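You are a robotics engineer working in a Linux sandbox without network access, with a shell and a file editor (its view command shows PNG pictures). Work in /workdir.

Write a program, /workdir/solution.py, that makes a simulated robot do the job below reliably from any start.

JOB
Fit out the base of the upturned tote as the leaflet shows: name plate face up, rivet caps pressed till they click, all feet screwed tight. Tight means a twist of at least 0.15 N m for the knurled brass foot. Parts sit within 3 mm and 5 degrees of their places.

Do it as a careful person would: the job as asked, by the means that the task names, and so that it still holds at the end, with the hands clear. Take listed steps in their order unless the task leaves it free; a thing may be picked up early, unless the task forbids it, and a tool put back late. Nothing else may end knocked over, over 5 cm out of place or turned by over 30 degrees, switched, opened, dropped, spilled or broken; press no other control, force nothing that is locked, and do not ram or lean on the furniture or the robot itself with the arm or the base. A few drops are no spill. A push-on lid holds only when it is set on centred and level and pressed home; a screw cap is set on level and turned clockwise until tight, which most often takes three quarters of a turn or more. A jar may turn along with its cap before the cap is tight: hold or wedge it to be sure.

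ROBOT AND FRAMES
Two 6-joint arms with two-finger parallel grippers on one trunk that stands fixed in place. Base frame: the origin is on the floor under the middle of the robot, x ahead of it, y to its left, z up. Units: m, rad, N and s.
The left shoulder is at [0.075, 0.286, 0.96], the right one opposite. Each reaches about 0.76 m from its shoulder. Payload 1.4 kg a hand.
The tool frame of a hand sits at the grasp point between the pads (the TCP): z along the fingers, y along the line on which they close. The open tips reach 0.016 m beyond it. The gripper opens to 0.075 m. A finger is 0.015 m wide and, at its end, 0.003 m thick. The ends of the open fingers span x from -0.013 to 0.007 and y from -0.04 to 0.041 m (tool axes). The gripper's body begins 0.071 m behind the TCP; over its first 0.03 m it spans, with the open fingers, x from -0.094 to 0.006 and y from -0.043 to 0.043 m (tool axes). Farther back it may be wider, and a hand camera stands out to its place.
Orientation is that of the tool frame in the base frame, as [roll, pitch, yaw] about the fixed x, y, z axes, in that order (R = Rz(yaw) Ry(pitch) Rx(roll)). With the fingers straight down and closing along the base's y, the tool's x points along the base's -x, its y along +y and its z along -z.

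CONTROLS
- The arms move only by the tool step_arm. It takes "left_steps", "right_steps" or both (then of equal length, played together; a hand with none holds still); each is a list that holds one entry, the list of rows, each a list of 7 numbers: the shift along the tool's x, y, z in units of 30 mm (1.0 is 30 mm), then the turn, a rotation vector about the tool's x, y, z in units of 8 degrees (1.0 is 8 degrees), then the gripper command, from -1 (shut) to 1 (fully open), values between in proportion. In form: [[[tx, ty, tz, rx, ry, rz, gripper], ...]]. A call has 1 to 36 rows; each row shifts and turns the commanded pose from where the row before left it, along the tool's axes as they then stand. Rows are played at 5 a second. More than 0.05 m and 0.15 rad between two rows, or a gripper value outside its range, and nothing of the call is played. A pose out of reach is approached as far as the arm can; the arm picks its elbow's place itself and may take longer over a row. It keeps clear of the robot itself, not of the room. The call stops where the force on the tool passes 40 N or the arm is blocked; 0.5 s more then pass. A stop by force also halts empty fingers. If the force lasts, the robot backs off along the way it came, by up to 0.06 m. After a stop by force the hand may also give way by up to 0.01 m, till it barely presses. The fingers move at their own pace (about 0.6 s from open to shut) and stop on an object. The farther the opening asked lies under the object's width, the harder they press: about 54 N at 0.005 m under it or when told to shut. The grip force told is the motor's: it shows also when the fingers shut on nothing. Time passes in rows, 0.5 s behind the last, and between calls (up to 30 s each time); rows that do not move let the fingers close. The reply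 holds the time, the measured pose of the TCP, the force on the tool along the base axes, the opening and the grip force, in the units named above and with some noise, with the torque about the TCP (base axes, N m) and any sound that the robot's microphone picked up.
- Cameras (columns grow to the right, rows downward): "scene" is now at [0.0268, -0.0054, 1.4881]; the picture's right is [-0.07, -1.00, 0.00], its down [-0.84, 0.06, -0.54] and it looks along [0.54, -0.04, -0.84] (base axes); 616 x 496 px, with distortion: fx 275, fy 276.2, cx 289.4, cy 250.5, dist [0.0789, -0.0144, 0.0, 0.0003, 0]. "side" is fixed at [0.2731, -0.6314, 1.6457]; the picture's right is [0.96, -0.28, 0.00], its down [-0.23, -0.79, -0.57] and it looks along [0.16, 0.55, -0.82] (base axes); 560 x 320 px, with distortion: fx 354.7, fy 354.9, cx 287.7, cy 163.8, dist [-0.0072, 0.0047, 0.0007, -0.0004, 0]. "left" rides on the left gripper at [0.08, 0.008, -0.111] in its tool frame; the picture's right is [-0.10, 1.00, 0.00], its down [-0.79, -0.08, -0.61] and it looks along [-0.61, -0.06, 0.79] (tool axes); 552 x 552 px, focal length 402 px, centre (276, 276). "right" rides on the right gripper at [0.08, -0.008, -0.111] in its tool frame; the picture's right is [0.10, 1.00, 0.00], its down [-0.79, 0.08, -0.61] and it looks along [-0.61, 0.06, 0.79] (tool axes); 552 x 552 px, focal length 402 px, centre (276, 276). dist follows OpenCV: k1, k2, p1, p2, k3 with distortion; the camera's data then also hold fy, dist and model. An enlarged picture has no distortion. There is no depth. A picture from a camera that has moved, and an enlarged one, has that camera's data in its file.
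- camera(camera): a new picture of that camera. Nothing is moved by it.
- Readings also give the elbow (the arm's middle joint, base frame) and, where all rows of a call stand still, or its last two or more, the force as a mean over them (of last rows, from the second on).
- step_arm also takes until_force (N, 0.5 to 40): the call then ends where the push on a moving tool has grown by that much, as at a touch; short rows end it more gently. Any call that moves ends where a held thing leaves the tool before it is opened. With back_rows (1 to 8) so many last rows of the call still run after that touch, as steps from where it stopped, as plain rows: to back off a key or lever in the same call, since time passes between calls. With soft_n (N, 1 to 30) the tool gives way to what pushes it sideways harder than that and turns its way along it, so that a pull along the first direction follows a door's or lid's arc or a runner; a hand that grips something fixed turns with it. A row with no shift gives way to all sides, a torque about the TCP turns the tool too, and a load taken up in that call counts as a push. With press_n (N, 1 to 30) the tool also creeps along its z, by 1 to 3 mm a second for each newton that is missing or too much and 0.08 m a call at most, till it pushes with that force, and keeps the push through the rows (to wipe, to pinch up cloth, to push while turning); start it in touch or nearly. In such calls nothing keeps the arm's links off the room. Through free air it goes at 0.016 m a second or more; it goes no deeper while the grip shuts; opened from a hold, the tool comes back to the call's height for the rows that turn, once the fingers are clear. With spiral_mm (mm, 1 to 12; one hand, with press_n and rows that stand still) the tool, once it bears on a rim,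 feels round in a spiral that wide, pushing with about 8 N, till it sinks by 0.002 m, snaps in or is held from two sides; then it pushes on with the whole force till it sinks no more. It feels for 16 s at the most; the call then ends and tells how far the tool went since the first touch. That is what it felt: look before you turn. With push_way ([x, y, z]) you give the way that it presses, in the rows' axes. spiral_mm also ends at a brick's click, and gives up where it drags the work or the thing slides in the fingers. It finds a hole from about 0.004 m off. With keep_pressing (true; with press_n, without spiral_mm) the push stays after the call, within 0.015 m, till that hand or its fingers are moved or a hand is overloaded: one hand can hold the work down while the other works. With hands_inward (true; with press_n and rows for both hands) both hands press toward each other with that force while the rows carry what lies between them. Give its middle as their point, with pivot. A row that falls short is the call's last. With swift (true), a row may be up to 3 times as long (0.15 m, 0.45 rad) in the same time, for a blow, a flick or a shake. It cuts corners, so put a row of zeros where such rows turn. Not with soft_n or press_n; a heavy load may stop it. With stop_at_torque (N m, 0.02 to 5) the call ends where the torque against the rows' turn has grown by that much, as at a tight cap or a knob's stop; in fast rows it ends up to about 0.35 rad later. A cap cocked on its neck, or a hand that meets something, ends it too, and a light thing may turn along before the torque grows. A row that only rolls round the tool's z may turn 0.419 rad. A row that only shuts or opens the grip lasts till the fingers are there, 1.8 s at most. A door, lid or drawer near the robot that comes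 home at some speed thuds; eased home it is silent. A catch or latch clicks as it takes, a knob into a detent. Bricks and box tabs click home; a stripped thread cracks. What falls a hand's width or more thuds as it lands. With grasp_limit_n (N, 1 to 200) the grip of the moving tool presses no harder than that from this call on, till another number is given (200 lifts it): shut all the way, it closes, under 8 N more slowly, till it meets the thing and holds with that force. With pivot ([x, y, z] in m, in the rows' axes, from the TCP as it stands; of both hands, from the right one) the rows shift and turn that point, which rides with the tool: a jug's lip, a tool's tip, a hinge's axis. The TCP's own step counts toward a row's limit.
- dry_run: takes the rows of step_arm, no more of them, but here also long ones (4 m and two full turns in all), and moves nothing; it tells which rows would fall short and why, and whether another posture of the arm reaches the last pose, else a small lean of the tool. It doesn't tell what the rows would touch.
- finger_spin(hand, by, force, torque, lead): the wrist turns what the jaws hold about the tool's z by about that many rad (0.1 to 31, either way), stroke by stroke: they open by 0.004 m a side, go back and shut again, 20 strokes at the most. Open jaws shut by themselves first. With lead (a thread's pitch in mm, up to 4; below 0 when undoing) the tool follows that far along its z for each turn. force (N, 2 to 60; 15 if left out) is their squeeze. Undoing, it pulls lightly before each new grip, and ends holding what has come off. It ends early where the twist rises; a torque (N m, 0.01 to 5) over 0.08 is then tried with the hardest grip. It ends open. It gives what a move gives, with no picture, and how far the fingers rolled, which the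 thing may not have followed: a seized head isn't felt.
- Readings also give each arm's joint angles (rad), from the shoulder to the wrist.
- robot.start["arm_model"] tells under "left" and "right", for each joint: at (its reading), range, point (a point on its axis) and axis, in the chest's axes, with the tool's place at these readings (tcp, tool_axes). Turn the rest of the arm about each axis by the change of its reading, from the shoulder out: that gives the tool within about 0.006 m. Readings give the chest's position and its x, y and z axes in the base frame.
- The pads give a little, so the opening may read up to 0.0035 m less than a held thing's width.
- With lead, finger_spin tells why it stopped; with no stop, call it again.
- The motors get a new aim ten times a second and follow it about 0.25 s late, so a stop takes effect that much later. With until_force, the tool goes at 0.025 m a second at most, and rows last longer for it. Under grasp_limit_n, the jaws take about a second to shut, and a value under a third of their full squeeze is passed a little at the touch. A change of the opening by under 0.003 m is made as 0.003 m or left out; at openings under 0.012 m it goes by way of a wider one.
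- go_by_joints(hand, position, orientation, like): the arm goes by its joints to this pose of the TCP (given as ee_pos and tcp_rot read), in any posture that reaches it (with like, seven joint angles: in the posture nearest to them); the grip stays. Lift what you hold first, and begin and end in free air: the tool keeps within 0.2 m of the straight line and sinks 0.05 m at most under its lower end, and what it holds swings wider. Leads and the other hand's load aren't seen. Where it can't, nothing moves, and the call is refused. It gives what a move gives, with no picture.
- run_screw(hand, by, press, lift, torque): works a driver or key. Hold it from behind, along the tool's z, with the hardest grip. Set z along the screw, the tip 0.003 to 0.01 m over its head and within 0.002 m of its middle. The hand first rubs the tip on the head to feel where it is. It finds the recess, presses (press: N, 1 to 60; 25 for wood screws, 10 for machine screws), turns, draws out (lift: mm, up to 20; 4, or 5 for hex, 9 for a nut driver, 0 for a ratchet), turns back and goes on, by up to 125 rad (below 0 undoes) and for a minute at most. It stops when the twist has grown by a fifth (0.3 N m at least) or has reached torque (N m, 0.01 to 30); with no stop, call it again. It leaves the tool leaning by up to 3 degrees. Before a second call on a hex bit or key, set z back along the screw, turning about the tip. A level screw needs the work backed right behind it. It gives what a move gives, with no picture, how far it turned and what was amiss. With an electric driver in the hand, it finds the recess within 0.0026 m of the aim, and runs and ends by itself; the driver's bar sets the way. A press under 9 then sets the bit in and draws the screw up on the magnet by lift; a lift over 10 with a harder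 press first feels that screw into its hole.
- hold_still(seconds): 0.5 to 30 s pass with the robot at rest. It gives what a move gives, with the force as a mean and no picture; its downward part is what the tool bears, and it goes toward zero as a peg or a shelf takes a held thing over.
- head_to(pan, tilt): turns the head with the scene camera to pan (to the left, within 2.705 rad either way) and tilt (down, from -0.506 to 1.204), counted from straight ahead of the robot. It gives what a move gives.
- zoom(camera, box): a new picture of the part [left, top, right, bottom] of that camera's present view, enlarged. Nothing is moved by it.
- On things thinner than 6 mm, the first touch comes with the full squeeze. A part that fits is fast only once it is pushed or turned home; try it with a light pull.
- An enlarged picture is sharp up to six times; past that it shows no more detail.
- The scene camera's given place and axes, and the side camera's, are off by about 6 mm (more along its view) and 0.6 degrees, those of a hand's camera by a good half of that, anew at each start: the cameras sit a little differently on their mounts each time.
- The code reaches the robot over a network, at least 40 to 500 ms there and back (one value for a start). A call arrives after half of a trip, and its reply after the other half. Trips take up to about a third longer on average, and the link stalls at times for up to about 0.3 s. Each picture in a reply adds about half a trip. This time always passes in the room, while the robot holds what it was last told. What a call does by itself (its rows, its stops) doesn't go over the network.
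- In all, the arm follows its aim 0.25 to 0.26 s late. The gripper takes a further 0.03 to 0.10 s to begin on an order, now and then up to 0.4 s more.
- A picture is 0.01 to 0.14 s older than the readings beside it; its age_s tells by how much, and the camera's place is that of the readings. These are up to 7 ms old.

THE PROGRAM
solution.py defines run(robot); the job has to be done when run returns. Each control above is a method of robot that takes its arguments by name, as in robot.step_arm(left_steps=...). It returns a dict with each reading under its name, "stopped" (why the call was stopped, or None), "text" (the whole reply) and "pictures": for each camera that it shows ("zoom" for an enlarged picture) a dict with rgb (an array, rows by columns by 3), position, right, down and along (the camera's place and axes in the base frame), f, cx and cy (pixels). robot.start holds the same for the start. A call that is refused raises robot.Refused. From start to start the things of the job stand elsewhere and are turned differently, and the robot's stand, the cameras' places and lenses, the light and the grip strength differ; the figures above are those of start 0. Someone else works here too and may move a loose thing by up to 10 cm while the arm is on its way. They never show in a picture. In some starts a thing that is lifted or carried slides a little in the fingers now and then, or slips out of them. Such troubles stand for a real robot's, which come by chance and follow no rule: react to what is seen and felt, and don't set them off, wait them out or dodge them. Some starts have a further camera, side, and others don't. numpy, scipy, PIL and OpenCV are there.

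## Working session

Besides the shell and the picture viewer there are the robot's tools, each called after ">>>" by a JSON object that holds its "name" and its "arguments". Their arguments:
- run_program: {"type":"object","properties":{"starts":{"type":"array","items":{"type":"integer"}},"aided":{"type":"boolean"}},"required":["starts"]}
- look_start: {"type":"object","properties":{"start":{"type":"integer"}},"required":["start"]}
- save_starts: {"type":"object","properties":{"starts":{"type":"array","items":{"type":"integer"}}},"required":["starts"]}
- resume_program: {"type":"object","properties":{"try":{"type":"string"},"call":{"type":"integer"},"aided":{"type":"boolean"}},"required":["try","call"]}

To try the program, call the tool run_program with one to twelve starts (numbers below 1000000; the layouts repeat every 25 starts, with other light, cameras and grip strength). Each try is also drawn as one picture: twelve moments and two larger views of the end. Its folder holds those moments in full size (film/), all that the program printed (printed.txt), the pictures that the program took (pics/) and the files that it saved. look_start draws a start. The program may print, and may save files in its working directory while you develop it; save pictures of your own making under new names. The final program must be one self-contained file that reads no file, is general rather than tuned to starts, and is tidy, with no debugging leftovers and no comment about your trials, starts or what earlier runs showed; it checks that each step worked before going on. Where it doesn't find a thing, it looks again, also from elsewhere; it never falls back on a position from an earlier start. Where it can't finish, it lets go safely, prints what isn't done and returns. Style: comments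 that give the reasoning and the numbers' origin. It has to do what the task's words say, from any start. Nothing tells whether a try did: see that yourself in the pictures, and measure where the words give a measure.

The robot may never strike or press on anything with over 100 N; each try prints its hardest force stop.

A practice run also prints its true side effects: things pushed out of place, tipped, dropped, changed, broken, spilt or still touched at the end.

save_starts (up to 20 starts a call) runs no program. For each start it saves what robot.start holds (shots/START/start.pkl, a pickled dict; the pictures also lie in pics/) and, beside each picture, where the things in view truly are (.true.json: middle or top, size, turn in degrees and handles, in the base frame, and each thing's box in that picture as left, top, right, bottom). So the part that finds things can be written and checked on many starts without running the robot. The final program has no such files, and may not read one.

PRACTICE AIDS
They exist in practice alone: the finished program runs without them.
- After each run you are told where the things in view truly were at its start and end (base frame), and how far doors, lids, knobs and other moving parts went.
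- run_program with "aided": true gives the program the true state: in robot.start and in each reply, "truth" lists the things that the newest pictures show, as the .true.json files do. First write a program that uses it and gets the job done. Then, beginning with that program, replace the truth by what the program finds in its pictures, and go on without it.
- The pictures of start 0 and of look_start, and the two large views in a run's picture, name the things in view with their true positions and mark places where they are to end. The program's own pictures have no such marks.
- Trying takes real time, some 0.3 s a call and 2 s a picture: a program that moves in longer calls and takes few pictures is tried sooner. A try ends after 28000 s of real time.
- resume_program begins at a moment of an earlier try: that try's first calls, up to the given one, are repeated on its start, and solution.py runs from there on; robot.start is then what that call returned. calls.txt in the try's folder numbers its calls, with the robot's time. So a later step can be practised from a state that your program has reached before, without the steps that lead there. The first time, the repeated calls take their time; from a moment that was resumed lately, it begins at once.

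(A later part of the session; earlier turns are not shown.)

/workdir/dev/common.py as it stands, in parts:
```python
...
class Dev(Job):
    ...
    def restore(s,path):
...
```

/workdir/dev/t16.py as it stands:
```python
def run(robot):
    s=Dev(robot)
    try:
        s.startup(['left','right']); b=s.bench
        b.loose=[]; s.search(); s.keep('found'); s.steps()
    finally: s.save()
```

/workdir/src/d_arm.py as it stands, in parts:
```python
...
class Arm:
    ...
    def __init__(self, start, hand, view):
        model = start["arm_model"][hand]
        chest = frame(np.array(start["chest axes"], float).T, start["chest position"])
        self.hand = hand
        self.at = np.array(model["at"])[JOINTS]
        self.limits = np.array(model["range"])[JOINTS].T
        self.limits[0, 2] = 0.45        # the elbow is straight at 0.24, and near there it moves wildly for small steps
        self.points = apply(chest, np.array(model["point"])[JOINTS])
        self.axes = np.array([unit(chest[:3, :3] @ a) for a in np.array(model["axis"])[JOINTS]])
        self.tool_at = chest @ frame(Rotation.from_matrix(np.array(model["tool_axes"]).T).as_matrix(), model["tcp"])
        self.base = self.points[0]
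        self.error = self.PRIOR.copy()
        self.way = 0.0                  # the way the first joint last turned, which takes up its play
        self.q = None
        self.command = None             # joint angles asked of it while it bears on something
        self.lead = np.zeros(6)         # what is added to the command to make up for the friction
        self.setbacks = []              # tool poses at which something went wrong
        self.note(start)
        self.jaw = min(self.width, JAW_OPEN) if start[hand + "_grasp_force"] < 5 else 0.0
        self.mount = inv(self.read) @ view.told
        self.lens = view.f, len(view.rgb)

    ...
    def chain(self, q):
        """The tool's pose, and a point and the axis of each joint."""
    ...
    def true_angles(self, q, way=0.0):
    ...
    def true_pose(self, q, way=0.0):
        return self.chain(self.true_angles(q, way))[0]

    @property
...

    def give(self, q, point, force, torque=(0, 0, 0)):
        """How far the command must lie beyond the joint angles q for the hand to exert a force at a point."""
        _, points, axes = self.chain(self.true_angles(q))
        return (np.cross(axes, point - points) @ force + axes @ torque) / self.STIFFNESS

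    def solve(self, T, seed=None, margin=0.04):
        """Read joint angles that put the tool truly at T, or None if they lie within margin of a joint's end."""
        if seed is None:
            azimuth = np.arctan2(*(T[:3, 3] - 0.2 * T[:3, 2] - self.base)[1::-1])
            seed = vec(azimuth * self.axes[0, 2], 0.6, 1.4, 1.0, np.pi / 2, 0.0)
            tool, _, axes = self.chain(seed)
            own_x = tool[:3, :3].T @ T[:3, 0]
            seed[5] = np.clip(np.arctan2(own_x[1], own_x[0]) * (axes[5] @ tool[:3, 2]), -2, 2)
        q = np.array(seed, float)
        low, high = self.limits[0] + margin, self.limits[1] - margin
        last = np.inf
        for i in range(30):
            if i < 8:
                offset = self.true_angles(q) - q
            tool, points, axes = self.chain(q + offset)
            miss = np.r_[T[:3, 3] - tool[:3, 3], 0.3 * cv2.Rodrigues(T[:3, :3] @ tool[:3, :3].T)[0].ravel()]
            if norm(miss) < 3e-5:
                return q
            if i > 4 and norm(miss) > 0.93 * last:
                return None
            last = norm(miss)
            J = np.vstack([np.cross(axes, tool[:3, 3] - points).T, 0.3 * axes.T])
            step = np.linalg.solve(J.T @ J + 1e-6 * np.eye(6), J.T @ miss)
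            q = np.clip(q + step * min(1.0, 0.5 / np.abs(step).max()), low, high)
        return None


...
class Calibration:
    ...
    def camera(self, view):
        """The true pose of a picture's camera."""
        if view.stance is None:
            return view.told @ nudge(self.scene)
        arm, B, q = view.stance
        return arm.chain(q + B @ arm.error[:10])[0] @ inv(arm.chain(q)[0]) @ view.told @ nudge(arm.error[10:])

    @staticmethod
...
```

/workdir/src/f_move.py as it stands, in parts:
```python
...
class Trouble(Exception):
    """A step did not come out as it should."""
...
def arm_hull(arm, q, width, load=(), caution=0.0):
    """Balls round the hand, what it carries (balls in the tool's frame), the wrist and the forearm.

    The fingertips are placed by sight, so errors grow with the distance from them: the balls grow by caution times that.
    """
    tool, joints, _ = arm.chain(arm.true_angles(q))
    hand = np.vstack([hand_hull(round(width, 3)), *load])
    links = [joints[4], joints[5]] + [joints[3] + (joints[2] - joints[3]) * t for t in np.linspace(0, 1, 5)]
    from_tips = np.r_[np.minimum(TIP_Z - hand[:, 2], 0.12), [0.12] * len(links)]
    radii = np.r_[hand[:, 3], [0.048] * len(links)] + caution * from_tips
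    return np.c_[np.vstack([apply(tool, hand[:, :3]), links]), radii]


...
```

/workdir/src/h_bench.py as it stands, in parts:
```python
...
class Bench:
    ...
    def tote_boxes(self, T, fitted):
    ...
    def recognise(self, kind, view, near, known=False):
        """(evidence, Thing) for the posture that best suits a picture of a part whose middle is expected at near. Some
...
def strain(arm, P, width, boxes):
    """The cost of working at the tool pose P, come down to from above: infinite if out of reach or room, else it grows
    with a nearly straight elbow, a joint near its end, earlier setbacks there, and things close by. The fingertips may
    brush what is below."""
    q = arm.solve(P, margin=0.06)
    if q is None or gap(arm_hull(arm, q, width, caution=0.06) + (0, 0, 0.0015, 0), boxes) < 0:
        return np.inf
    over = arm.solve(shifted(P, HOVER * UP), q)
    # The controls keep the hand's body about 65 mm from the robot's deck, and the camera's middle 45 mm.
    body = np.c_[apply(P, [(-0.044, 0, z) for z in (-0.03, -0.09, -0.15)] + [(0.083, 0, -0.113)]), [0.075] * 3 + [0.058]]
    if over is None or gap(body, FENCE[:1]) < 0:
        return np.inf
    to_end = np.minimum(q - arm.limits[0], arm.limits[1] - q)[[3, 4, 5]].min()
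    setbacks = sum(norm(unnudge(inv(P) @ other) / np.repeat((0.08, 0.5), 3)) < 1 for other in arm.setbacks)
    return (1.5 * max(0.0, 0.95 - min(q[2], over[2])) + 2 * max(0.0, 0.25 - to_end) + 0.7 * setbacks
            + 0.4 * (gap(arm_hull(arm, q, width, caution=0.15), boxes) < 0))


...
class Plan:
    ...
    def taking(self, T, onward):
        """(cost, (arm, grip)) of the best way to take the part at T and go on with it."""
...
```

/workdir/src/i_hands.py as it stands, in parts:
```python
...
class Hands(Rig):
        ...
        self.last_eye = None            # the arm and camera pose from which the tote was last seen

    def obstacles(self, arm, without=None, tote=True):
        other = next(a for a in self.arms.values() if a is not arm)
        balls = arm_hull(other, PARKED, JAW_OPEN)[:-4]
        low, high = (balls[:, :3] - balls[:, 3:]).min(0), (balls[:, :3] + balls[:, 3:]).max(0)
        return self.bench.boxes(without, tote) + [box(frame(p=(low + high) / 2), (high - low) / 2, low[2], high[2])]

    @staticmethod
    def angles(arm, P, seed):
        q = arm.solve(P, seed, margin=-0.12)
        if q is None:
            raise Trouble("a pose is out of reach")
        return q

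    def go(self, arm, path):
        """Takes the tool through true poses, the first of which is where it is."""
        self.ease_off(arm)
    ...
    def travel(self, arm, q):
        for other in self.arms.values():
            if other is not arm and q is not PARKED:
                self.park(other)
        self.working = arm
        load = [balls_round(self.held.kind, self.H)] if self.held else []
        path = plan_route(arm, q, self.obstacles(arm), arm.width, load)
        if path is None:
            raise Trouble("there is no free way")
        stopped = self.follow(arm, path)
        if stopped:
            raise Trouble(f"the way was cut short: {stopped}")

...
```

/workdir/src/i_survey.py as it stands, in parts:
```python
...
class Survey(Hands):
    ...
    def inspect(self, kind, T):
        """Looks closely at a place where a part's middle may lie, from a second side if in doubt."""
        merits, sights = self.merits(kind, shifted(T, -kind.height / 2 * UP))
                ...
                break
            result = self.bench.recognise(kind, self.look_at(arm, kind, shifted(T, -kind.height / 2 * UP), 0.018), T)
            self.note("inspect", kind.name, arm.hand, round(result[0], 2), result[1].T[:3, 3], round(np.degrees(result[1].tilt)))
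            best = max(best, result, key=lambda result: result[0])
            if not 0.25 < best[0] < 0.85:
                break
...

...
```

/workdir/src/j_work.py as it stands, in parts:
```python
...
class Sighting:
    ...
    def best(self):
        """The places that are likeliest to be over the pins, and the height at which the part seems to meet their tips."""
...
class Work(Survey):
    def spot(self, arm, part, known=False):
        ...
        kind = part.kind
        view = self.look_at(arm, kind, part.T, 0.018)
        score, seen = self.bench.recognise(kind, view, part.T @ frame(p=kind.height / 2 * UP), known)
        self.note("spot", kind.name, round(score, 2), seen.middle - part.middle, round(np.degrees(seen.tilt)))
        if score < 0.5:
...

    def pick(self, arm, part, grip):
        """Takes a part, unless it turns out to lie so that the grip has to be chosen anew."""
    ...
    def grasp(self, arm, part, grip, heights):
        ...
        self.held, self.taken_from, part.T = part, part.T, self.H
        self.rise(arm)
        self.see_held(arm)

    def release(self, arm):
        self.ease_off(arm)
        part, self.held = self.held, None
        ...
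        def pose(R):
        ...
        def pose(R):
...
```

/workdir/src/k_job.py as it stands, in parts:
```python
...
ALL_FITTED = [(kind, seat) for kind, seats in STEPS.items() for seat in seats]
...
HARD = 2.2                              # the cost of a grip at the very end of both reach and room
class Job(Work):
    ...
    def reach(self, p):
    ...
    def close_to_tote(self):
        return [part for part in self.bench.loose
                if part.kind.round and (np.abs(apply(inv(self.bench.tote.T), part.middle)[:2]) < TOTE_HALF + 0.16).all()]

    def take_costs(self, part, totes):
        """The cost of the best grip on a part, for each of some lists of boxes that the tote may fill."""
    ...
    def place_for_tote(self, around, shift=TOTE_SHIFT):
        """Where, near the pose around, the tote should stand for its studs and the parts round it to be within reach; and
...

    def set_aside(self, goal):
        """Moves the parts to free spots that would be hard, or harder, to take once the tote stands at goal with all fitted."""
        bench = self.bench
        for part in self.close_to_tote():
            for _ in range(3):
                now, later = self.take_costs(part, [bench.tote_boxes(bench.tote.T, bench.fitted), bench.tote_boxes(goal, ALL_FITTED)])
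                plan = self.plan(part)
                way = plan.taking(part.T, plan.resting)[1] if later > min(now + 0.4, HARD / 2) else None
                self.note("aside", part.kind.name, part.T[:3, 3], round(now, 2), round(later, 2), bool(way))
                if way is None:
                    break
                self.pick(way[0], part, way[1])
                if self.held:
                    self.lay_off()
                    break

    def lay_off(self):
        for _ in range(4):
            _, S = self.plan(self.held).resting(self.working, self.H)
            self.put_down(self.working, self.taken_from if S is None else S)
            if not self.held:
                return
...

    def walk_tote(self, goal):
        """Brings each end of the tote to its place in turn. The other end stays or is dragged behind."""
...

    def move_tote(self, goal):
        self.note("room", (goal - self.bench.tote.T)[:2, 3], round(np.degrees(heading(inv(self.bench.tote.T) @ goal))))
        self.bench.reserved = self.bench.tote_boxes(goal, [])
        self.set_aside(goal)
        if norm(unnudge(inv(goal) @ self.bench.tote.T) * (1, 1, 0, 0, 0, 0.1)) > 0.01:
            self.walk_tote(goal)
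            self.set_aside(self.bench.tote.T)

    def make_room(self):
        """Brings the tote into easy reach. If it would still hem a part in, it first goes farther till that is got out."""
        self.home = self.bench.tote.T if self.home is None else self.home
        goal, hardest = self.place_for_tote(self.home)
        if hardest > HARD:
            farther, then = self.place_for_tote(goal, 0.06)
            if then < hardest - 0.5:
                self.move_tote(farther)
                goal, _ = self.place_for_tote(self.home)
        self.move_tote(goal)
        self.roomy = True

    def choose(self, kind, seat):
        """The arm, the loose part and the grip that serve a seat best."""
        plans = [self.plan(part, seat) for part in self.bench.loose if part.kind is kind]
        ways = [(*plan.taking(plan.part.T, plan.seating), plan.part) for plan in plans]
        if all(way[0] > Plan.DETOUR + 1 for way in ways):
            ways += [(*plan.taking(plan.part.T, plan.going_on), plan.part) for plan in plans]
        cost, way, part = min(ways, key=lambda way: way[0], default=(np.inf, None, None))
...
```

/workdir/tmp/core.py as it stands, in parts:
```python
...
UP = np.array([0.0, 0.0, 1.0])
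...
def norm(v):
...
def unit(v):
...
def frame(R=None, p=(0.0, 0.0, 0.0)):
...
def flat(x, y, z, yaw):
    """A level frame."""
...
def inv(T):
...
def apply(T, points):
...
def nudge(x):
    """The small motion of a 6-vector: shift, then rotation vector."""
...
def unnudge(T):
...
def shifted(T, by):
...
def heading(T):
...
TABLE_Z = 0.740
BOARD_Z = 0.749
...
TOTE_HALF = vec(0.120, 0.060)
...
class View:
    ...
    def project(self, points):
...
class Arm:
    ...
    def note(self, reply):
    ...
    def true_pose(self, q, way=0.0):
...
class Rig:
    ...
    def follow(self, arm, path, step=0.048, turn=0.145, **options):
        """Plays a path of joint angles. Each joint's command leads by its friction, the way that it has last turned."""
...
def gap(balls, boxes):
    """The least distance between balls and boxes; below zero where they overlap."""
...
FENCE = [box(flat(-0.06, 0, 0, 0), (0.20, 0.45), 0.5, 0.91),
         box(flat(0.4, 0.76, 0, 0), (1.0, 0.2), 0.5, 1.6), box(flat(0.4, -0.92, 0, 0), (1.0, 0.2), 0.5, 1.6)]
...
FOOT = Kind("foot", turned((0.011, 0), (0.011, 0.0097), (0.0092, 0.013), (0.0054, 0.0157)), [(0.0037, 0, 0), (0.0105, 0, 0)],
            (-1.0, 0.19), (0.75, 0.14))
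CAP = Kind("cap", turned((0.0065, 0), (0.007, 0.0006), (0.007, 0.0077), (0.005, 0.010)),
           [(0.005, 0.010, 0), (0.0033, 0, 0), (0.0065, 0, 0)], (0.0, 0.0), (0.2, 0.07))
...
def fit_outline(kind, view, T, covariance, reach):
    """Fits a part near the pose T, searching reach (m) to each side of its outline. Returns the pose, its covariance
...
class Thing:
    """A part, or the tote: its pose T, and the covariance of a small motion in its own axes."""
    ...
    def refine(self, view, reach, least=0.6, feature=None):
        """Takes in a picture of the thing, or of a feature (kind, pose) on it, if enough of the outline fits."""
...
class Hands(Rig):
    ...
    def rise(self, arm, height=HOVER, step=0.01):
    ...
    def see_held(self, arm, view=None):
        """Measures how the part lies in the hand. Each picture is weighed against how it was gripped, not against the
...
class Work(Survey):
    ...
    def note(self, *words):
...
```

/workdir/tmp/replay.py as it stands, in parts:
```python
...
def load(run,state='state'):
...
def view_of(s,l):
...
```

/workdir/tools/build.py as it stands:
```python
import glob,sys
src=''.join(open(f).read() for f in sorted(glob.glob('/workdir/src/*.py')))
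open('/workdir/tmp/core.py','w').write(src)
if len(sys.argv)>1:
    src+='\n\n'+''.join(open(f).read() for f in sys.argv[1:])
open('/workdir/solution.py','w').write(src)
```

View /workdir/tmp/o.png

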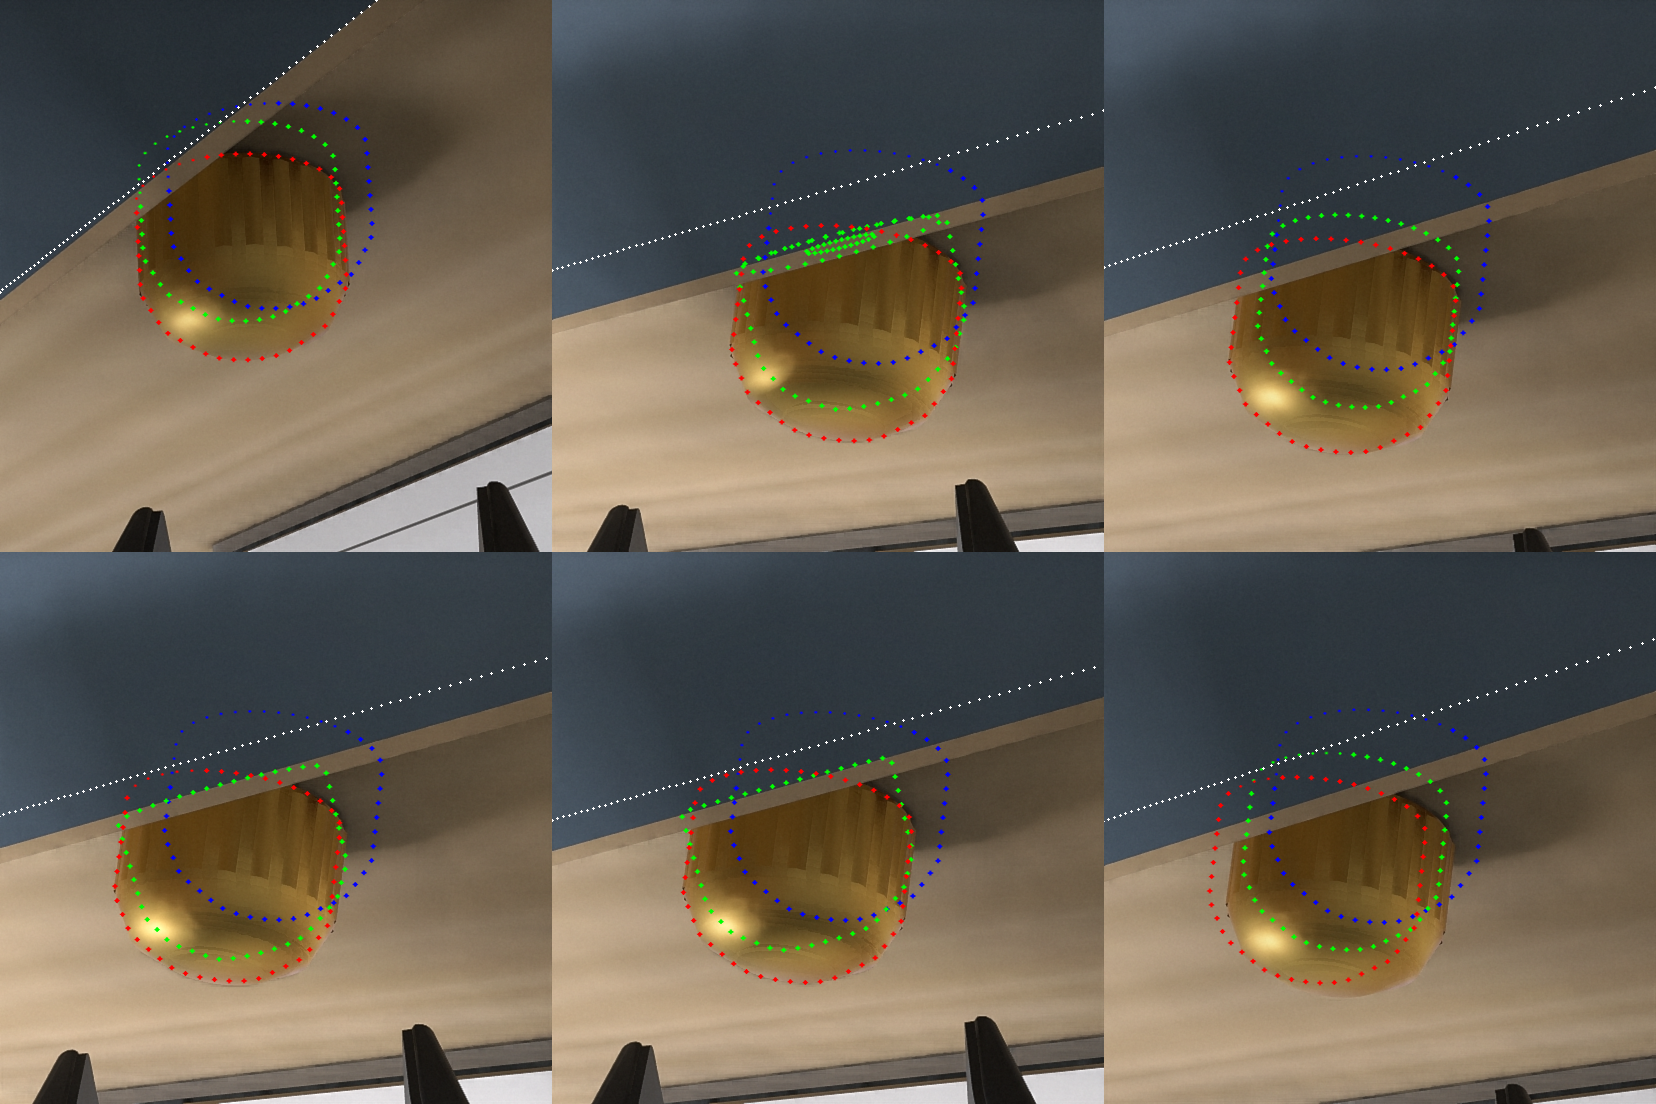

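```bash
cd /workdir && cat > tmp/fv2.py <<'E'
import sys,os; sys.path.insert(0,'/workdir/tmp')
from replay import *
from multiprocessing import Pool
def do(run):
    cv2.setNumThreads(1); out=[]
    s,L=load(run,'found'); off=s.d['off']
    for l in L:
        if l['cam']=='scene' or l['box'] is None or l['H'] is not None or l['n']<60: continue
        v=view_of(s,l); c=[]
        for t in l['truth']:
            k=FOOT if 'foot' in t['name'] else CAP if 'cap' in t['name'] else None
            if k is None or t['tilt']!=0 or t['centre'][2]>0.77: continue
            T=off@flat(*t['centre'][:2],BOARD_Z if t['centre'][2]>0.751 else TABLE_Z,0)
            if np.abs(v.project(T[:3,3])/len(v.rgb)-0.5).max()<0.35: c.append((k,T))
        if len(c)!=1: continue
        k,T0=c[0]; t=Thing(k,T0,0.007,0.007,0.006,0); T,cov,share=fit_outline(k,v,t.T,t.covariance,0.014)
        if share<0.8: continue
        a=s.arms[l['cam']]; P=a.true_pose(l['q']); ray=unit(T0[:3,3]-v.T[:3,3]); out_=unit((P[:3,3]-a.base)*(1,1,0))
        out.append((run,l['n'],l['cam'],k.name,(T-T0)[2,3]*1000,(T-T0)[:3,3]@ray*1000,norm((P[:3,3]-a.base)[:2]),np.degrees(np.arcsin(P[:3,2]@out_)),ray[2],l['q'],norm(T0[:3,3]-v.T[:3,3])))
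    return out
R=sum(Pool(2).map(do,sys.argv[1:]),[]); pickle.dump(R,open('tmp/fv2.pkl','wb'))
last=None
for r in R:
    if (abs(r[4])>3.5 or r[6]>0.55) and not (last and last[0]==r[0] and r[1]-last[1]<8): print(r[0],r[1],r[2],r[3],'dz %.1f along %.1f  radius %.2f lean %.0f ray %.2f'%r[4:9],r[9].round(2)); last=r
print(len(R),np.percentile([r[4] for r in R],[1,5,25,50,75,95,99]))
E
time python3 tmp/fv2.py 039_start4 039_start10 042_start9 044_start0 045_start2 045_start3 044_start3 036_start6 036_start7 046_start1 046_start3 047_start5 047_start3
```

```text
039_start4 92 right cap dz 6.3 along -9.2  radius 0.34 lean 1 ray -0.78 [-0.46  0.6   1.76  0.71  1.59  0.3 ]
039_start4 107 left cap dz 5.7 along -7.2  radius 0.45 lean 22 ray -0.70 [ 0.72  0.53  1.4   0.81  1.53 -0.09]
039_start4 135 right foot dz 3.9 along -6.9  radius 0.28 lean -1 ray -0.83 [-0.4   0.24  2.15  0.7   1.49 -1.18]
039_start4 257 right cap dz 6.2 along -3.8  radius 0.39 lean 0 ray -0.89 [-0.53  0.61  1.78  0.69  1.57  1.74]
039_start4 299 right cap dz 4.7 along -8.0  radius 0.56 lean 19 ray -0.58 [ 0.48  1.15  0.8   0.8   1.15 -0.84]
039_start4 458 right foot dz 4.3 along -1.9  radius 0.29 lean -0 ray -0.88 [-0.55  0.32  2.26  0.51  1.56  1.72]
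039_start4 626 right foot dz 3.6 along -3.7  radius 0.26 lean 0 ray -0.87 [-0.1   0.3   2.29  0.5   1.56  1.13]
039_start4 858 right foot dz 4.9 along 0.8  radius 0.66 lean 45 ray -0.40 [0.7  1.3  0.65 0.35 1.56 0.02]
039_start4 1198 right foot dz 7.0 along -6.6  radius 0.45 lean 0 ray -0.89 [0.93 0.94 1.18 0.96 1.56 1.12]
039_start4 1207 right foot dz 6.3 along -6.8  radius 0.46 lean -0 ray -0.85 [0.95 0.99 1.15 0.94 1.57 1.13]
039_start10 101 right cap dz 3.7 along -5.5  radius 0.37 lean 21 ray -0.64 [-0.24  0.37  2.12  0.29  1.18 -0.8 ]
039_start10 120 left foot dz 1.1 along -2.6  radius 0.56 lean 32 ray -0.67 [ 0.46  0.76  1.08  0.74  1.06 -0.67]
039_start10 281 right cap dz 3.9 along -3.1  radius 0.41 lean -0 ray -0.89 [-0.33  0.7   1.66  0.78  1.54  1.74]
039_start10 838 right foot dz 3.5 along -2.5  radius 0.33 lean 0 ray -0.90 [-0.4   0.42  2.11  0.6   1.54  1.66]
039_start10 964 right foot dz 2.7 along -2.0  radius 0.56 lean 24 ray -0.62 [ 0.58  1.08  0.97  0.66  1.23 -0.61]
042_start9 84 right foot dz 3.6 along -6.8  radius 0.36 lean 26 ray -0.59 [-0.2   0.28  2.22  0.18  1.16 -0.68]
042_start9 228 right cap dz 5.0 along -2.6  radius 0.39 lean -0 ray -0.89 [-0.32  0.61  1.82  0.7   1.55  1.72]
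042_start9 510 right foot dz 5.2 along -3.5  radius 0.26 lean 1 ray -0.93 [-0.44  0.24  2.41  0.48  1.45  1.59]
042_start9 548 right foot dz 5.0 along -4.3  radius 0.24 lean 0 ray -0.90 [-0.04  0.19  2.44  0.5   1.53  1.29]
042_start9 862 left cap dz 4.8 along -2.0  radius 0.37 lean 42 ray -0.48 [ 0.58  0.29  2.53 -0.41  1.23 -0.33]
042_start9 872 right cap dz 6.1 along -7.6  radius 0.46 lean -0 ray -0.87 [0.85 0.98 1.18 0.96 1.54 1.14]
042_start9 978 right foot dz 5.0 along -3.2  radius 0.26 lean -0 ray -0.90 [-0.38  0.22  2.42  0.5   1.55  1.65]
042_start9 1119 right foot dz 5.2 along -5.1  radius 0.23 lean -0 ray -0.89 [-0.04  0.14  2.52  0.48  1.54  1.65]
042_start9 1307 right foot dz 5.1 along -5.0  radius 0.46 lean -0 ray -0.89 [0.83 0.98 1.12 1.02 1.54 0.95]
042_start9 1333 left foot dz 4.3 along 0.4  radius 0.48 lean 45 ray -0.45 [ 1.02  0.56  2.07 -0.29  1.53 -0.  ]
042_start9 1343 right foot dz 5.8 along -1.8  radius 0.31 lean 0 ray -0.88 [ 0.79  0.53  2.06  0.53  1.54 -1.01]
042_start9 1466 right foot dz 5.1 along -5.9  radius 0.47 lean -0 ray -0.91 [0.82 0.99 1.1  1.03 1.54 1.12]
044_start0 77 left foot dz 5.1 along -6.2  radius 0.42 lean 3 ray -0.63 [1.05 0.74 1.5  0.86 2.13 1.54]
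044_start0 759 right foot dz 4.5 along -5.2  radius 0.35 lean 26 ray -0.57 [0.81 0.32 2.33 0.06 2.   0.76]
044_start0 788 right foot dz 5.1 along -3.8  radius 0.34 lean 34 ray -0.65 [ 0.8   0.16  2.44 -0.07  1.43 -0.2 ]
044_start0 796 right foot dz 3.8 along -5.3  radius 0.35 lean 21 ray -0.44 [0.85 0.45 2.26 0.08 2.09 0.99]
045_start2 93 right cap dz 2.8 along -8.8  radius 0.55 lean 26 ray -0.74 [ 0.01  0.9   0.91  0.93  1.4  -0.42]
045_start2 325 right cap dz 0.5 along -6.3  radius 0.57 lean 30 ray -0.60 [0.13 1.01 1.09 0.58 1.63 0.01]
045_start2 352 right cap dz 0.5 along -7.4  radius 0.58 lean 29 ray -0.61 [-0.06  0.98  0.94  0.75  1.23 -0.61]
045_start2 361 right cap dz 0.9 along -7.5  radius 0.57 lean 25 ray -0.54 [ 0.08  1.1   0.96  0.69  1.35 -0.51]
045_start2 1016 right foot dz -2.1 along -6.5  radius 0.63 lean 38 ray -0.47 [ 0.22  1.2   0.84  0.48  1.46 -0.19]
045_start3 77 left cap dz 11.4 along -10.7  radius 0.49 lean 22 ray -0.68 [1.02 0.68 1.48 0.64 1.95 0.82]
045_start3 108 right cap dz 5.0 along -5.6  radius 0.34 lean 0 ray -0.90 [0.38 0.46 2.05 0.62 1.57 1.8 ]
045_start3 127 right cap dz 4.2 along -2.9  radius 0.32 lean 0 ray -0.90 [-0.24  0.43  2.08  0.62  1.57  1.54]
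045_start3 185 left foot dz 7.6 along -5.8  radius 0.65 lean 41 ray -0.42 [ 0.36  1.32  0.63  0.5   1.25 -0.08]
045_start3 440 right cap dz 4.0 along -2.7  radius 0.32 lean -0 ray -0.89 [-0.24  0.42  2.13  0.59  1.57  1.7 ]
045_start3 1161 right foot dz 1.0 along -3.6  radius 0.58 lean 25 ray -0.54 [ 0.26  1.11  0.91  0.66  1.14 -0.66]
045_start3 1172 right foot dz 0.4 along -2.4  radius 0.58 lean 25 ray -0.42 [ 0.26  1.14  0.95  0.57  1.14 -0.66]
044_start3 77 left cap dz 11.1 along -10.8  radius 0.49 lean 23 ray -0.68 [1.02 0.67 1.49 0.63 1.95 0.82]
044_start3 113 right cap dz 4.5 along -4.2  radius 0.34 lean 0 ray -0.88 [ 0.64  0.55  1.9   0.68  1.57 -0.91]
044_start3 131 right cap dz 3.5 along -3.6  radius 0.36 lean 0 ray -0.89 [0.06 0.59 1.82 0.72 1.57 1.14]
044_start3 939 right foot dz 0.4 along -2.1  radius 0.58 lean 25 ray -0.54 [ 0.27  1.11  0.92  0.65  1.14 -0.66]
036_start6 76 left foot dz 3.7 along -5.0  radius 0.25 lean 2 ray -0.79 [ 0.58  0.2   2.28  0.54  1.43 -0.89]
036_start6 84 left foot dz 3.8 along -7.1  radius 0.24 lean 9 ray -0.82 [-0.13  0.14  2.39  0.36  1.54 -0.16]
036_start6 277 right cap dz 3.9 along -4.2  radius 0.22 lean -1 ray -0.88 [-0.    0.14  2.52  0.49  1.54  1.46]
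036_start6 478 left foot dz 3.9 along -3.5  radius 0.27 lean -0 ray -0.89 [ 0.79  0.25  2.35  0.46  1.57 -1.66]
036_start6 488 left foot dz 4.2 along -3.3  radius 0.27 lean 0 ray -0.85 [ 0.79  0.34  2.4   0.33  1.57 -1.66]
036_start6 522 left foot dz 3.6 along -5.5  radius 0.45 lean 18 ray -0.77 [0.67 0.55 1.16 1.02 1.76 0.46]
036_start6 564 left foot dz 4.6 along -5.1  radius 0.22 lean 0 ray -0.88 [ 0.33  0.05  2.6   0.41  1.57 -1.77]
036_start6 573 left foot dz 5.1 along -6.1  radius 0.21 lean 0 ray -0.85 [ 0.34  0.16  2.65  0.25  1.57 -1.75]
036_start6 831 left foot dz -1.9 along -0.6  radius 0.62 lean 31 ray -0.47 [ 0.71  1.28  0.59  0.62  1.14 -0.56]
036_start6 1494 right foot dz -0.2 along -2.0  radius 0.56 lean 23 ray -0.61 [ 0.46  1.06  0.97  0.69  1.2  -0.63]
036_start6 1504 right foot dz -0.4 along -1.7  radius 0.56 lean 22 ray -0.49 [ 0.46  1.11  0.99  0.64  1.2  -0.63]
036_start6 1830 right foot dz 3.7 along -1.6  radius 0.51 lean 33 ray -0.39 [1.15 0.76 1.68 0.08 2.1  0.69]
036_start6 1841 right foot dz 4.3 along -4.2  radius 0.51 lean 3 ray -0.93 [ 1.16  1.06  1.06  0.97  1.71 -1.74]
036_start7 87 right foot dz 3.6 along -5.1  radius 0.29 lean 23 ray -0.75 [0.13 0.12 2.46 0.15 1.74 0.39]
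036_start7 101 right cap dz 5.1 along -6.4  radius 0.31 lean 16 ray -0.77 [0.18 0.14 2.26 0.44 1.83 0.73]
036_start7 174 right cap dz 3.6 along -4.0  radius 0.32 lean -0 ray -0.88 [0.01 0.51 1.98 0.64 1.58 0.8 ]
036_start7 413 right cap dz 4.0 along -2.4  radius 0.36 lean -1 ray -0.89 [-0.24  0.51  1.98  0.65  1.58  1.77]
036_start7 421 right cap dz 3.6 along -2.0  radius 0.36 lean 0 ray -0.89 [-0.24  0.49  2.    0.63  1.57  1.76]
036_start7 432 right cap dz 3.5 along -1.8  radius 0.36 lean 0 ray -0.85 [-0.24  0.56  2.03  0.54  1.58  1.77]
046_start1 109 left foot dz -0.5 along -2.6  radius 0.56 lean 20 ray -0.80 [0.17 1.14 0.63 1.04 1.62 0.21]
046_start1 125 left cap dz 3.8 along -10.2  radius 0.53 lean 11 ray -0.55 [ 0.18  1.02  0.65  1.37  0.83 -1.47]
046_start1 291 left cap dz -7.5 along -4.1  radius 0.62 lean 34 ray -0.53 [ 0.49  1.23  0.7   0.64  1.44 -0.17]
046_start1 482 left cap dz -8.2 along 1.7  radius 0.63 lean 44 ray -0.41 [1.14 1.07 1.1  0.2  1.62 0.06]
046_start1 1071 right foot dz -1.5 along -0.0  radius 0.57 lean 22 ray -0.55 [ 0.29  1.12  0.87  0.79  1.11 -0.82]
046_start3 84 right cap dz 5.6 along -6.7  radius 0.30 lean 30 ray -0.62 [0.6  0.01 2.52 0.09 2.02 0.67]
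046_start3 119 right cap dz 4.7 along -4.5  radius 0.34 lean 0 ray -0.89 [ 0.65  0.56  1.88  0.68  1.57 -0.91]
046_start3 135 right cap dz 3.9 along -2.4  radius 0.33 lean 0 ray -0.89 [-0.23  0.44  2.07  0.61  1.57  1.53]
047_start5 129 right cap dz 3.6 along -2.1  radius 0.29 lean -0 ray -0.90 [-0.56  0.31  2.3   0.58  1.59  1.69]
047_start5 316 right foot dz 3.9 along -6.3  radius 0.43 lean 1 ray -0.88 [0.82 0.81 1.59 0.78 1.5  1.67]
047_start5 786 right foot dz 4.1 along -5.8  radius 0.40 lean 0 ray -0.87 [0.79 0.74 1.63 0.81 1.59 1.29]
047_start3 78 left cap dz -6.5 along 0.4  radius 0.49 lean 23 ray -0.68 [1.02 0.66 1.5  0.63 1.95 0.83]
047_start3 116 right cap dz 5.4 along -6.0  radius 0.34 lean 0 ray -0.90 [0.38 0.46 2.06 0.61 1.57 1.8 ]
047_start3 132 right cap dz 4.5 along -4.1  radius 0.36 lean -0 ray -0.89 [0.06 0.59 1.82 0.72 1.56 1.13]
047_start3 141 right foot dz 6.2 along -5.4  radius 0.51 lean 3 ray -0.98 [ 1.13  1.14  0.99  1.    1.92 -1.47]
047_start3 213 left foot dz 6.9 along -4.5  radius 0.65 lean 41 ray -0.45 [ 0.37  1.28  0.69  0.5   1.27 -0.32]
047_start3 329 right cap dz 4.0 along -3.8  radius 0.37 lean 23 ray -0.74 [-0.08  0.36  2.15  0.22  1.92  0.67]
047_start3 403 right foot dz -0.0 along -1.5  radius 0.58 lean 29 ray -0.60 [ 0.33  1.07  0.97  0.57  1.45 -0.15]
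047_start3 419 right foot dz 4.2 along -3.5  radius 0.36 lean 20 ray -0.62 [0.28 0.36 2.2  0.23 2.   0.94]
047_start3 533 left foot dz 7.9 along -4.9  radius 0.65 lean 41 ray -0.41 [ 0.36  1.35  0.59  0.52  1.25 -0.08]
047_start3 547 left foot dz 2.9 along -2.6  radius 0.56 lean 29 ray -0.71 [0.46 0.87 0.88 0.93 1.8  0.47]
047_start3 565 left foot dz 2.3 along -2.0  radius 0.56 lean 29 ray -0.72 [0.46 0.88 0.84 0.95 1.81 0.47]
047_start3 588 left foot dz 8.4 along -3.6  radius 0.66 lean 41 ray -0.40 [ 0.35  1.36  0.57  0.52  1.25 -0.08]
047_start3 606 left foot dz 9.1 along -7.7  radius 0.66 lean 41 ray -0.42 [ 0.36  1.35  0.57  0.53  1.25 -0.08]
047_start3 623 left foot dz 9.1 along -6.2  radius 0.65 lean 41 ray -0.43 [ 0.36  1.35  0.58  0.52  1.25 -0.09]
047_start3 641 left foot dz 7.6 along -3.7  radius 0.65 lean 41 ray -0.42 [ 0.35  1.36  0.56  0.54  1.25 -0.08]
047_start3 655 left foot dz 2.0 along -1.4  radius 0.56 lean 29 ray -0.72 [0.46 0.88 0.84 0.96 1.8  0.47]
047_start3 680 left foot dz 7.5 along 3.1  radius 0.66 lean 41 ray -0.35 [ 0.37  1.41  0.52  0.52  1.26 -0.07]
360 [-4.501 -0.994  1.315  2.747  3.973  6.25   9.094]
real	0m8.180s
user	0m8.064s
sys	0m3.242s
```

```bash
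cd /workdir && cat > tmp/bd1.py <<'E'
import sys,glob; sys.path.insert(0,'/workdir/tmp')
from replay import *
for f in sorted(glob.glob('runs/0[34]*/moves.pkl')):
    run=f.split('/')[1]
    try: s,L=load(run)
    except Exception as e: continue
    M=pickle.load(open(f,'rb')); low=[]
    for m in M:
        r=m['reply']
        if m['control']!='step_arm': continue
        h='left' if 'left_steps' in m['args'] else 'right'; a=s.arms[h]; a.note(r)
        g=lambda P:np.array([gap(np.c_[apply(P,[p]),[0]],FENCE[:1]) for p in [(-0.044, 0, z) for z in (-0.03, -0.09, -0.15)] + [(0.083, 0, -0.113)]])*1000
        if "robot's body" in r['text']: print(run,m['n'],h,'read',g(a.read).round(),'true',g(a.tool).round(),a.q.round(2),r['text'].split('short by')[1][:8])
        else: low.append(g(a.read))
    print(run,'min free',np.min(low,0).round()) if low else 0
E
python3 tmp/bd1.py
```

```text
044_start0 1004 right read [192. 167. 147.  42.] true [190. 165. 145.  40.] [0.64 0.21 2.44 0.14 1.83 0.65]  0.008 m
044_start0 1005 right read [192. 167. 147.  42.] true [190. 165. 145.  40.] [0.64 0.21 2.44 0.14 1.83 0.65]  0.005 m
044_start0 1006 right read [192. 167. 147.  42.] true [190. 165. 145.  40.] [0.64 0.21 2.44 0.14 1.83 0.65]  0.006 m
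044_start0 1007 right read [192. 167. 147.  42.] true [190. 165. 145.  40.] [0.64 0.21 2.44 0.14 1.83 0.65]  0.004 m
044_start0 1021 left read [193. 171. 153.  44.] true [197. 176. 157.  49.] [1.11 1.   1.11 0.77 1.86 1.08]  0.01 m 
044_start0 1026 left read [193. 171. 152.  44.] true [197. 176. 157.  49.] [1.11 1.   1.12 0.77 1.86 1.08]  0.006 m
044_start0 1041 right read [195. 170. 149.  45.] true [192. 167. 147.  42.] [0.65 0.22 2.43 0.15 1.84 0.65]  0.006 m
044_start0 1042 right read [195. 170. 149.  45.] true [192. 167. 147.  42.] [0.65 0.22 2.43 0.15 1.84 0.65]  0.007 m
044_start0 1043 right read [195. 170. 149.  45.] true [192. 167. 147.  42.] [0.65 0.22 2.43 0.15 1.84 0.65]  0.006 m
044_start0 1059 left read [191. 170. 151.  43.] true [195. 175. 156.  48.] [1.11 1.   1.12 0.78 1.85 1.08]  0.01 m 
044_start0 min free [111.  92.  74.  37.]
044_start3 min free [153. 188. 184.  71.]
045_start2 min free [154. 173. 170.  67.]
045_start3 min free [154. 165. 153.  72.]
046_start1 min free [152. 168. 147.  89.]
046_start3 min free [155. 175. 154.  62.]
047_start3 min free [153. 156. 137.  70.]
047_start5 599 right read [ 85.  76.  78. 132.] true [ 95.  87.  87. 136.] [ 1.09  0.49  2.02  0.98  1.91 -0.8 ]  0.014 m
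047_start5 600 right read [ 85.  76.  78. 132.] true [ 95.  87.  87. 136.] [ 1.09  0.49  2.02  0.98  1.91 -0.8 ]  0.009 m
047_start5 612 right read [ 86.  77.  68. 118.] true [ 96.  88.  79. 125.] [ 1.09  0.6   2.05  0.84  1.92 -0.8 ]  0.007 m
047_start5 615 right read [ 86.  77.  68. 117.] true [ 96.  88.  79. 124.] [ 1.09  0.63  2.03  0.83  1.92 -0.8 ]  0.008 m
047_start5 min free [84. 77. 68. 85.]
```

```bash
cd /workdir && cp -r src src_bak6 && python3 - <<'E'
def sub(p,a,b):
    s=open(p).read(); assert s.count(a)==1,(p,a,s.count(a)); open(p,'w').write(s.replace(a,b))
sub('src/h_bench.py','''    # The controls keep the hand's body about 65 mm from the robot's deck, and the camera's middle 45 mm.
    body = np.c_[apply(P, [(-0.044, 0, z) for z in (-0.03, -0.09, -0.15)] + [(0.083, 0, -0.113)]), [0.075] * 3 + [0.058]]
''','''    # Going by the motors' readings, the controls keep the hand's axis 77 mm from the robot's deck, and the camera 45 mm.
    body = [(-0.044, 0, z) for z in (-0.03, -0.09, -0.15)] + [(0.083, 0, -0.113)]
    body = np.c_[apply(arm.chain(q)[0], body), [0.085] * 3 + [0.055]]
''')
sub('src/d_arm.py','''        self.way = 0.0                  # the way''','''        self.droop = 0.0                # the part of the shoulder's offset that holds only where the arm is now
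        self.way = 0.0                  # the way''')
sub('src/d_arm.py','''    def give(self, q,''','''    def set_droop(self, height):
        """Takes the hand to be lower than the calibration has it, by that much."""
        tool, points, axes = self.chain(self.q)
        droop = -height / np.cross(axes[1], tool[:3, 3] - points[1])[2]
        self.error[1] += droop - self.droop
        self.droop = droop

    def give(self, q,''')
sub('src/i_hands.py','''        self.working = arm
        load =''','''        self.working = arm
        arm.set_droop(0.0)
        load =''')
sub('src/i_hands.py','''    @staticmethod
    def gripping(''','''    def identify(self, arm, kind, middle, known=False):
        """(evidence, Thing) for a part whose middle is expected at a pose. One that lies well off may be cut by the edge
        of the picture, so it gets another."""
        results = []
        for _ in range(2):
            view = self.look_at(arm, kind, middle @ frame(p=-kind.height / 2 * UP), 0.018)
            if known and kind.round and not results:
                self.find_droop(arm, view, Thing(kind, middle @ frame(p=-kind.height / 2 * UP), 0.007, 0.007, 0.006))
            results.append(self.bench.recognise(kind, view, middle, known))
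            off = apply(results[-1][1].T, kind.height / 2 * UP) - middle[:3, 3]
            if not kind.round or norm(off) < 0.008 or results[-1][0] < -0.2:
                break
            middle = shifted(middle, off)
        return max(results, key=lambda result: result[0])

    def find_droop(self, arm, view, part):
        """Stretched far out, an arm may be 1 cm off in height. Its flat view of a part on a known floor shows how much."""
        expected = part.T[:3, 3]
        if unit(view.T[:3, 3] - expected)[2] < 0.6 and part.refine(view, 0.014, 0.7) and abs(part.T[2, 3] - expected[2]) < 0.014:
            self.note("droop", arm.hand, part.T[:3, 3] - expected)
            arm.set_droop(part.T[2, 3] - expected[2])
            view.T = self.calibration.camera(view)

    @staticmethod
    def gripping(''')
sub('src/j_work.py','''        view = self.look_at(arm, kind, part.T, 0.018)
        score, seen = self.bench.recognise(kind, view, part.T @ frame(p=kind.height / 2 * UP), known)
''','''        score, seen = self.identify(arm, kind, part.T @ frame(p=kind.height / 2 * UP), known)
''')
sub('src/i_survey.py','''self.bench.recognise(kind, self.look_at(arm, kind, shifted(T, -kind.height / 2 * UP), 0.018), T)''','''self.identify(arm, kind, T)''')
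sub('src/i_survey.py','''if not 0.25 < best[0] < 0.85:''','''if not 0.1 < best[0] < 0.9:''')
sub('src/k_job.py','''        return [part for part in self.bench.loose
                if part.kind.round and (np.abs(apply(inv(self.bench.tote.T), part.middle)[:2]) < TOTE_HALF + 0.16).all()]
''','''        return [part for part in self.bench.loose if part.kind.round and any(
            (np.abs(apply(inv(T), part.middle)[:2]) < TOTE_HALF + 0.16).all() for T in (self.bench.tote.T, self.home))]
''')
s=open('src/k_job.py').read()
a=s.index('    def set_aside'); b=s.index('    def lay_off')
s=s[:a]+'''    def set_aside(self, goal):
        """Moves the parts to free spots that would be hard, or harder, to take once the tote stands at goal with all
        fitted, unless they are harder still now. Returns the cost of the hardest grip that is left."""
        bench, hardest = self.bench, 0.0
        for part in self.close_to_tote():
            for _ in range(3):
                now, later = self.take_costs(part, [bench.tote_boxes(bench.tote.T, bench.fitted), bench.tote_boxes(goal, ALL_FITTED)])
                plan, due = self.plan(part), later > min(now + 0.4, HARD / 2) and now < min(later + 0.2, 1.5 * HARD)
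                way = plan.taking(part.T, plan.resting)[1] if due else None
                self.note("aside", part.kind.name, part.T[:3, 3], round(now, 2), round(later, 2), bool(way))
                if way is None:
                    break
                self.pick(way[0], part, way[1])
                if self.held:
                    self.lay_off()
                    later = 0.0
                    break
            hardest = max(hardest, later)
        return hardest

'''+s[b:]
a=s.index('    def move_tote'); b=s.index('    def choose')
s=s[:a]+'''    def move_tote(self, goal):
        """Returns the cost of the hardest grip that is left."""
        self.note("room", (goal - self.bench.tote.T)[:2, 3], round(np.degrees(heading(inv(self.bench.tote.T) @ goal))))
        self.bench.reserved = self.bench.tote_boxes(goal, [])
        hardest = self.set_aside(goal)
        if norm(unnudge(inv(goal) @ self.bench.tote.T) * (1, 1, 0, 0, 0, 0.1)) < 0.01:
            return hardest
        self.walk_tote(goal)
        return self.set_aside(self.bench.tote.T)

    def make_room(self):
        """Brings the tote into easy reach. If it would still hem a part in, it first goes farther till that is got out.
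        A closer look may show a part to be harder to take than it seemed; then all is planned once more."""
        self.home = self.bench.tote.T if self.home is None else self.home
        for _ in range(2):
            goal, hardest = self.place_for_tote(self.home)
            if hardest > HARD:
                farther, then = self.place_for_tote(goal, 0.06)
                if then < hardest - 0.5:
                    self.move_tote(farther)
                    goal, _ = self.place_for_tote(self.home)
            if self.move_tote(goal) < HARD:
                break
        self.roomy = True

'''+s[b:]
open('src/k_job.py','w').write(s)
E
python3 tools/build.py dev/common.py dev/t16.py; cat > tmp/fv3.py <<'E'
import sys; sys.path.insert(0,'/workdir/tmp')
from replay import *
s,L=load('047_start3','found'); b=restore(s); s.note=print
T0=flat(0.6504,0.004,TABLE_Z,0)
for n in (213,497,515,533,551,569,588,606,623,641,658,675):
    l=min(L,key=lambda l:abs(l['n']-n)); a=s.arms['left']; a.q=l['q']; a.set_droop(0)
    def look_at(*k):
        v=view_of(s,l); v.board=b.board; return v
    s.look_at=look_at
    sc,p=s.identify(a,FOOT,T0@frame(p=FOOT.height/2*UP),True)
    print(n,round(sc,2),(p.T-T0)[:3,3]*1000,round(np.degrees(p.tilt)))
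E
python3 tmp/fv3.py
```

```text
droop left [-0.005  0.001  0.007]
213 0.94 [-6.445  1.19   0.   ] 0
droop left [-0.005  0.002  0.01 ]
497 0.72 [-7.02   2.604  0.   ] 0
droop left [-0.005  0.001  0.011]
515 0.65 [-10.03    4.671   0.   ] 0
droop left [-0.006  0.002  0.009]
533 0.54 [-10.062   4.296   0.   ] 0
droop left [-0.006  0.     0.009]
551 0.56 [-10.126   3.912   0.   ] 0
droop left [-0.007  0.002  0.009]
569 0.55 [-10.223   4.198   0.   ] 0
droop left [ 0.    -0.008  0.004]
588 0.62 [-3.434 -3.856  0.   ] 0
droop left [-0.006  0.001  0.009]
606 0.64 [-8.562  2.682  0.   ] 0
droop left [-0.006 -0.001  0.009]
623 0.58 [-10.402   2.336   0.   ] 0
droop left [-0.006  0.002  0.009]
641 0.61 [-10.65    4.852   0.   ] 0
droop left [-0.003 -0.005  0.007]
658 0.92 [-4.784 -0.848  0.   ] 0
droop left [-0.006  0.     0.008]
675 0.7 [-9.899  3.496  0.   ] 0
```

```bash
cd /workdir && python3 - <<'E'
def sub(p,a,b):
    s=open(p).read(); assert s.count(a)==1,(p,a,s.count(a)); open(p,'w').write(s.replace(a,b))
sub('src/d_arm.py','''        self.droop = 0.0                # the part of the shoulder's offset that holds only where the arm is now
''','''        self.stray = np.zeros(3)        # a further shift, which holds only near where the hand is now
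''')
s=open('src/d_arm.py').read(); a=s.index('    def set_droop'); b=s.index('    def give('); open('src/d_arm.py','w').write(s[:a]+s[b:])
sub('src/d_arm.py','''        return self.chain(self.true_angles(q, way))[0]
''','''        return shifted(self.chain(self.true_angles(q, way))[0], self.stray)
''')
sub('src/d_arm.py','''miss = np.r_[T[:3, 3] - tool[:3, 3], 0.3''','''miss = np.r_[T[:3, 3] - self.stray - tool[:3, 3], 0.3''')
sub('src/d_arm.py','''        return arm.chain(q + B @ arm.error[:10])[0] @ inv(arm.chain(q)[0]) @ view.told @ nudge(arm.error[10:])
''','''        tool = shifted(arm.chain(q + B @ arm.error[:10])[0], arm.stray)
        return tool @ inv(arm.chain(q)[0]) @ view.told @ nudge(arm.error[10:])
''')
sub('src/f_move.py','''    return np.c_[np.vstack([apply(tool, hand[:, :3]), links]), radii]
''','''    return np.c_[np.vstack([apply(tool, hand[:, :3]), links]) + arm.stray, radii]
''')
sub('src/i_hands.py','''        arm.set_droop(0.0)
        load =''','''        load =''')
sub('src/i_hands.py','''        stopped = self.follow(arm, path)
        if stopped:
            raise Trouble(f"the way''','''        arm.stray = np.zeros(3)
        stopped = self.follow(arm, path)
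        if stopped:
            raise Trouble(f"the way''')
s=open('src/i_hands.py').read(); a=s.index('    def find_droop'); b=s.index('    @staticmethod\n    def gripping')
s=s[:a]+'''    def find_stray(self, arm, view, part):
        """Stretched far out, where its view is flat, an arm may be 1 cm off. A part whose place is known shows how far."""
        expected = part.T[:3, 3]
        if unit(view.T[:3, 3] - expected)[2] < 0.6 and part.refine(view, 0.014, 0.7) and norm(part.T[:3, 3] - expected) < 0.016:
            self.note("stray", arm.hand, part.T[:3, 3] - expected)
            arm.stray = expected - part.T[:3, 3]
            view.T = self.calibration.camera(view)

'''+s[b:]
open('src/i_hands.py','w').write(s.replace('self.find_droop(','self.find_stray('))
E
python3 tools/build.py dev/common.py dev/t16.py; sed -i 's/a.set_droop(0)/a.stray=np.zeros(3)/' tmp/fv3.py; python3 tmp/fv3.py
```

```text
stray left [-0.005  0.001  0.007]
213 1.12 [-0.078  0.091  0.   ] 0
stray left [-0.005  0.002  0.01 ]
497 0.94 [-0.544  0.498  0.   ] 0
stray left [-0.005  0.001  0.011]
515 0.95 [-0.223  0.397  0.   ] 0
stray left [-0.006  0.002  0.009]
533 0.93 [ 0.094 -0.094  0.   ] 0
stray left [-0.006  0.     0.009]
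551 0.92 [-0.882  1.381  0.   ] 0
stray left [-0.007  0.002  0.009]
569 0.9 [-0.255  0.357  0.   ] 0
stray left [ 0.    -0.008  0.004]
588 0.82 [-3.014  4.956  0.   ] 0
stray left [-0.006  0.001  0.009]
606 0.98 [-0.441  0.733  0.   ] 0
stray left [-0.006 -0.001  0.009]
623 1.0 [-0.614  0.952  0.   ] 0
stray left [-0.006  0.002  0.009]
641 1.0 [-0.385  0.571  0.   ] 0
stray left [-0.003 -0.005  0.007]
658 1.03 [-0.439  4.012  0.   ] 0
stray left [-0.006  0.     0.008]
675 1.0 [-0.51   0.602  0.   ] 0
```

```bash
cd /workdir && python3 - <<'E'
def sub(p,a,b):
    s=open(p).read(); assert s.count(a)==1,(p,a,s.count(a)); open(p,'w').write(s.replace(a,b))
sub('src/j_work.py','''        self.rise(arm)
        self.see_held(arm)

    def release''','''        self.rise(arm)
        arm.stray = np.zeros(3)
        self.see_held(arm)

    def release''')
E
python3 tools/build.py dev/common.py dev/t16.py; cat tmp/sim2.py
```

```text
import sys; sys.path.insert(0,'tmp')
from sim1 import *
import replay
for run in sys.argv[1:]:
    j,L=replay.load(run,'found'); replay.restore(j); j.__class__=Sim
    print(run); t0=time.time(); j.make_room(); print('   room time',round(time.time()-t0)); play(j); sys.stdout.flush()
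```

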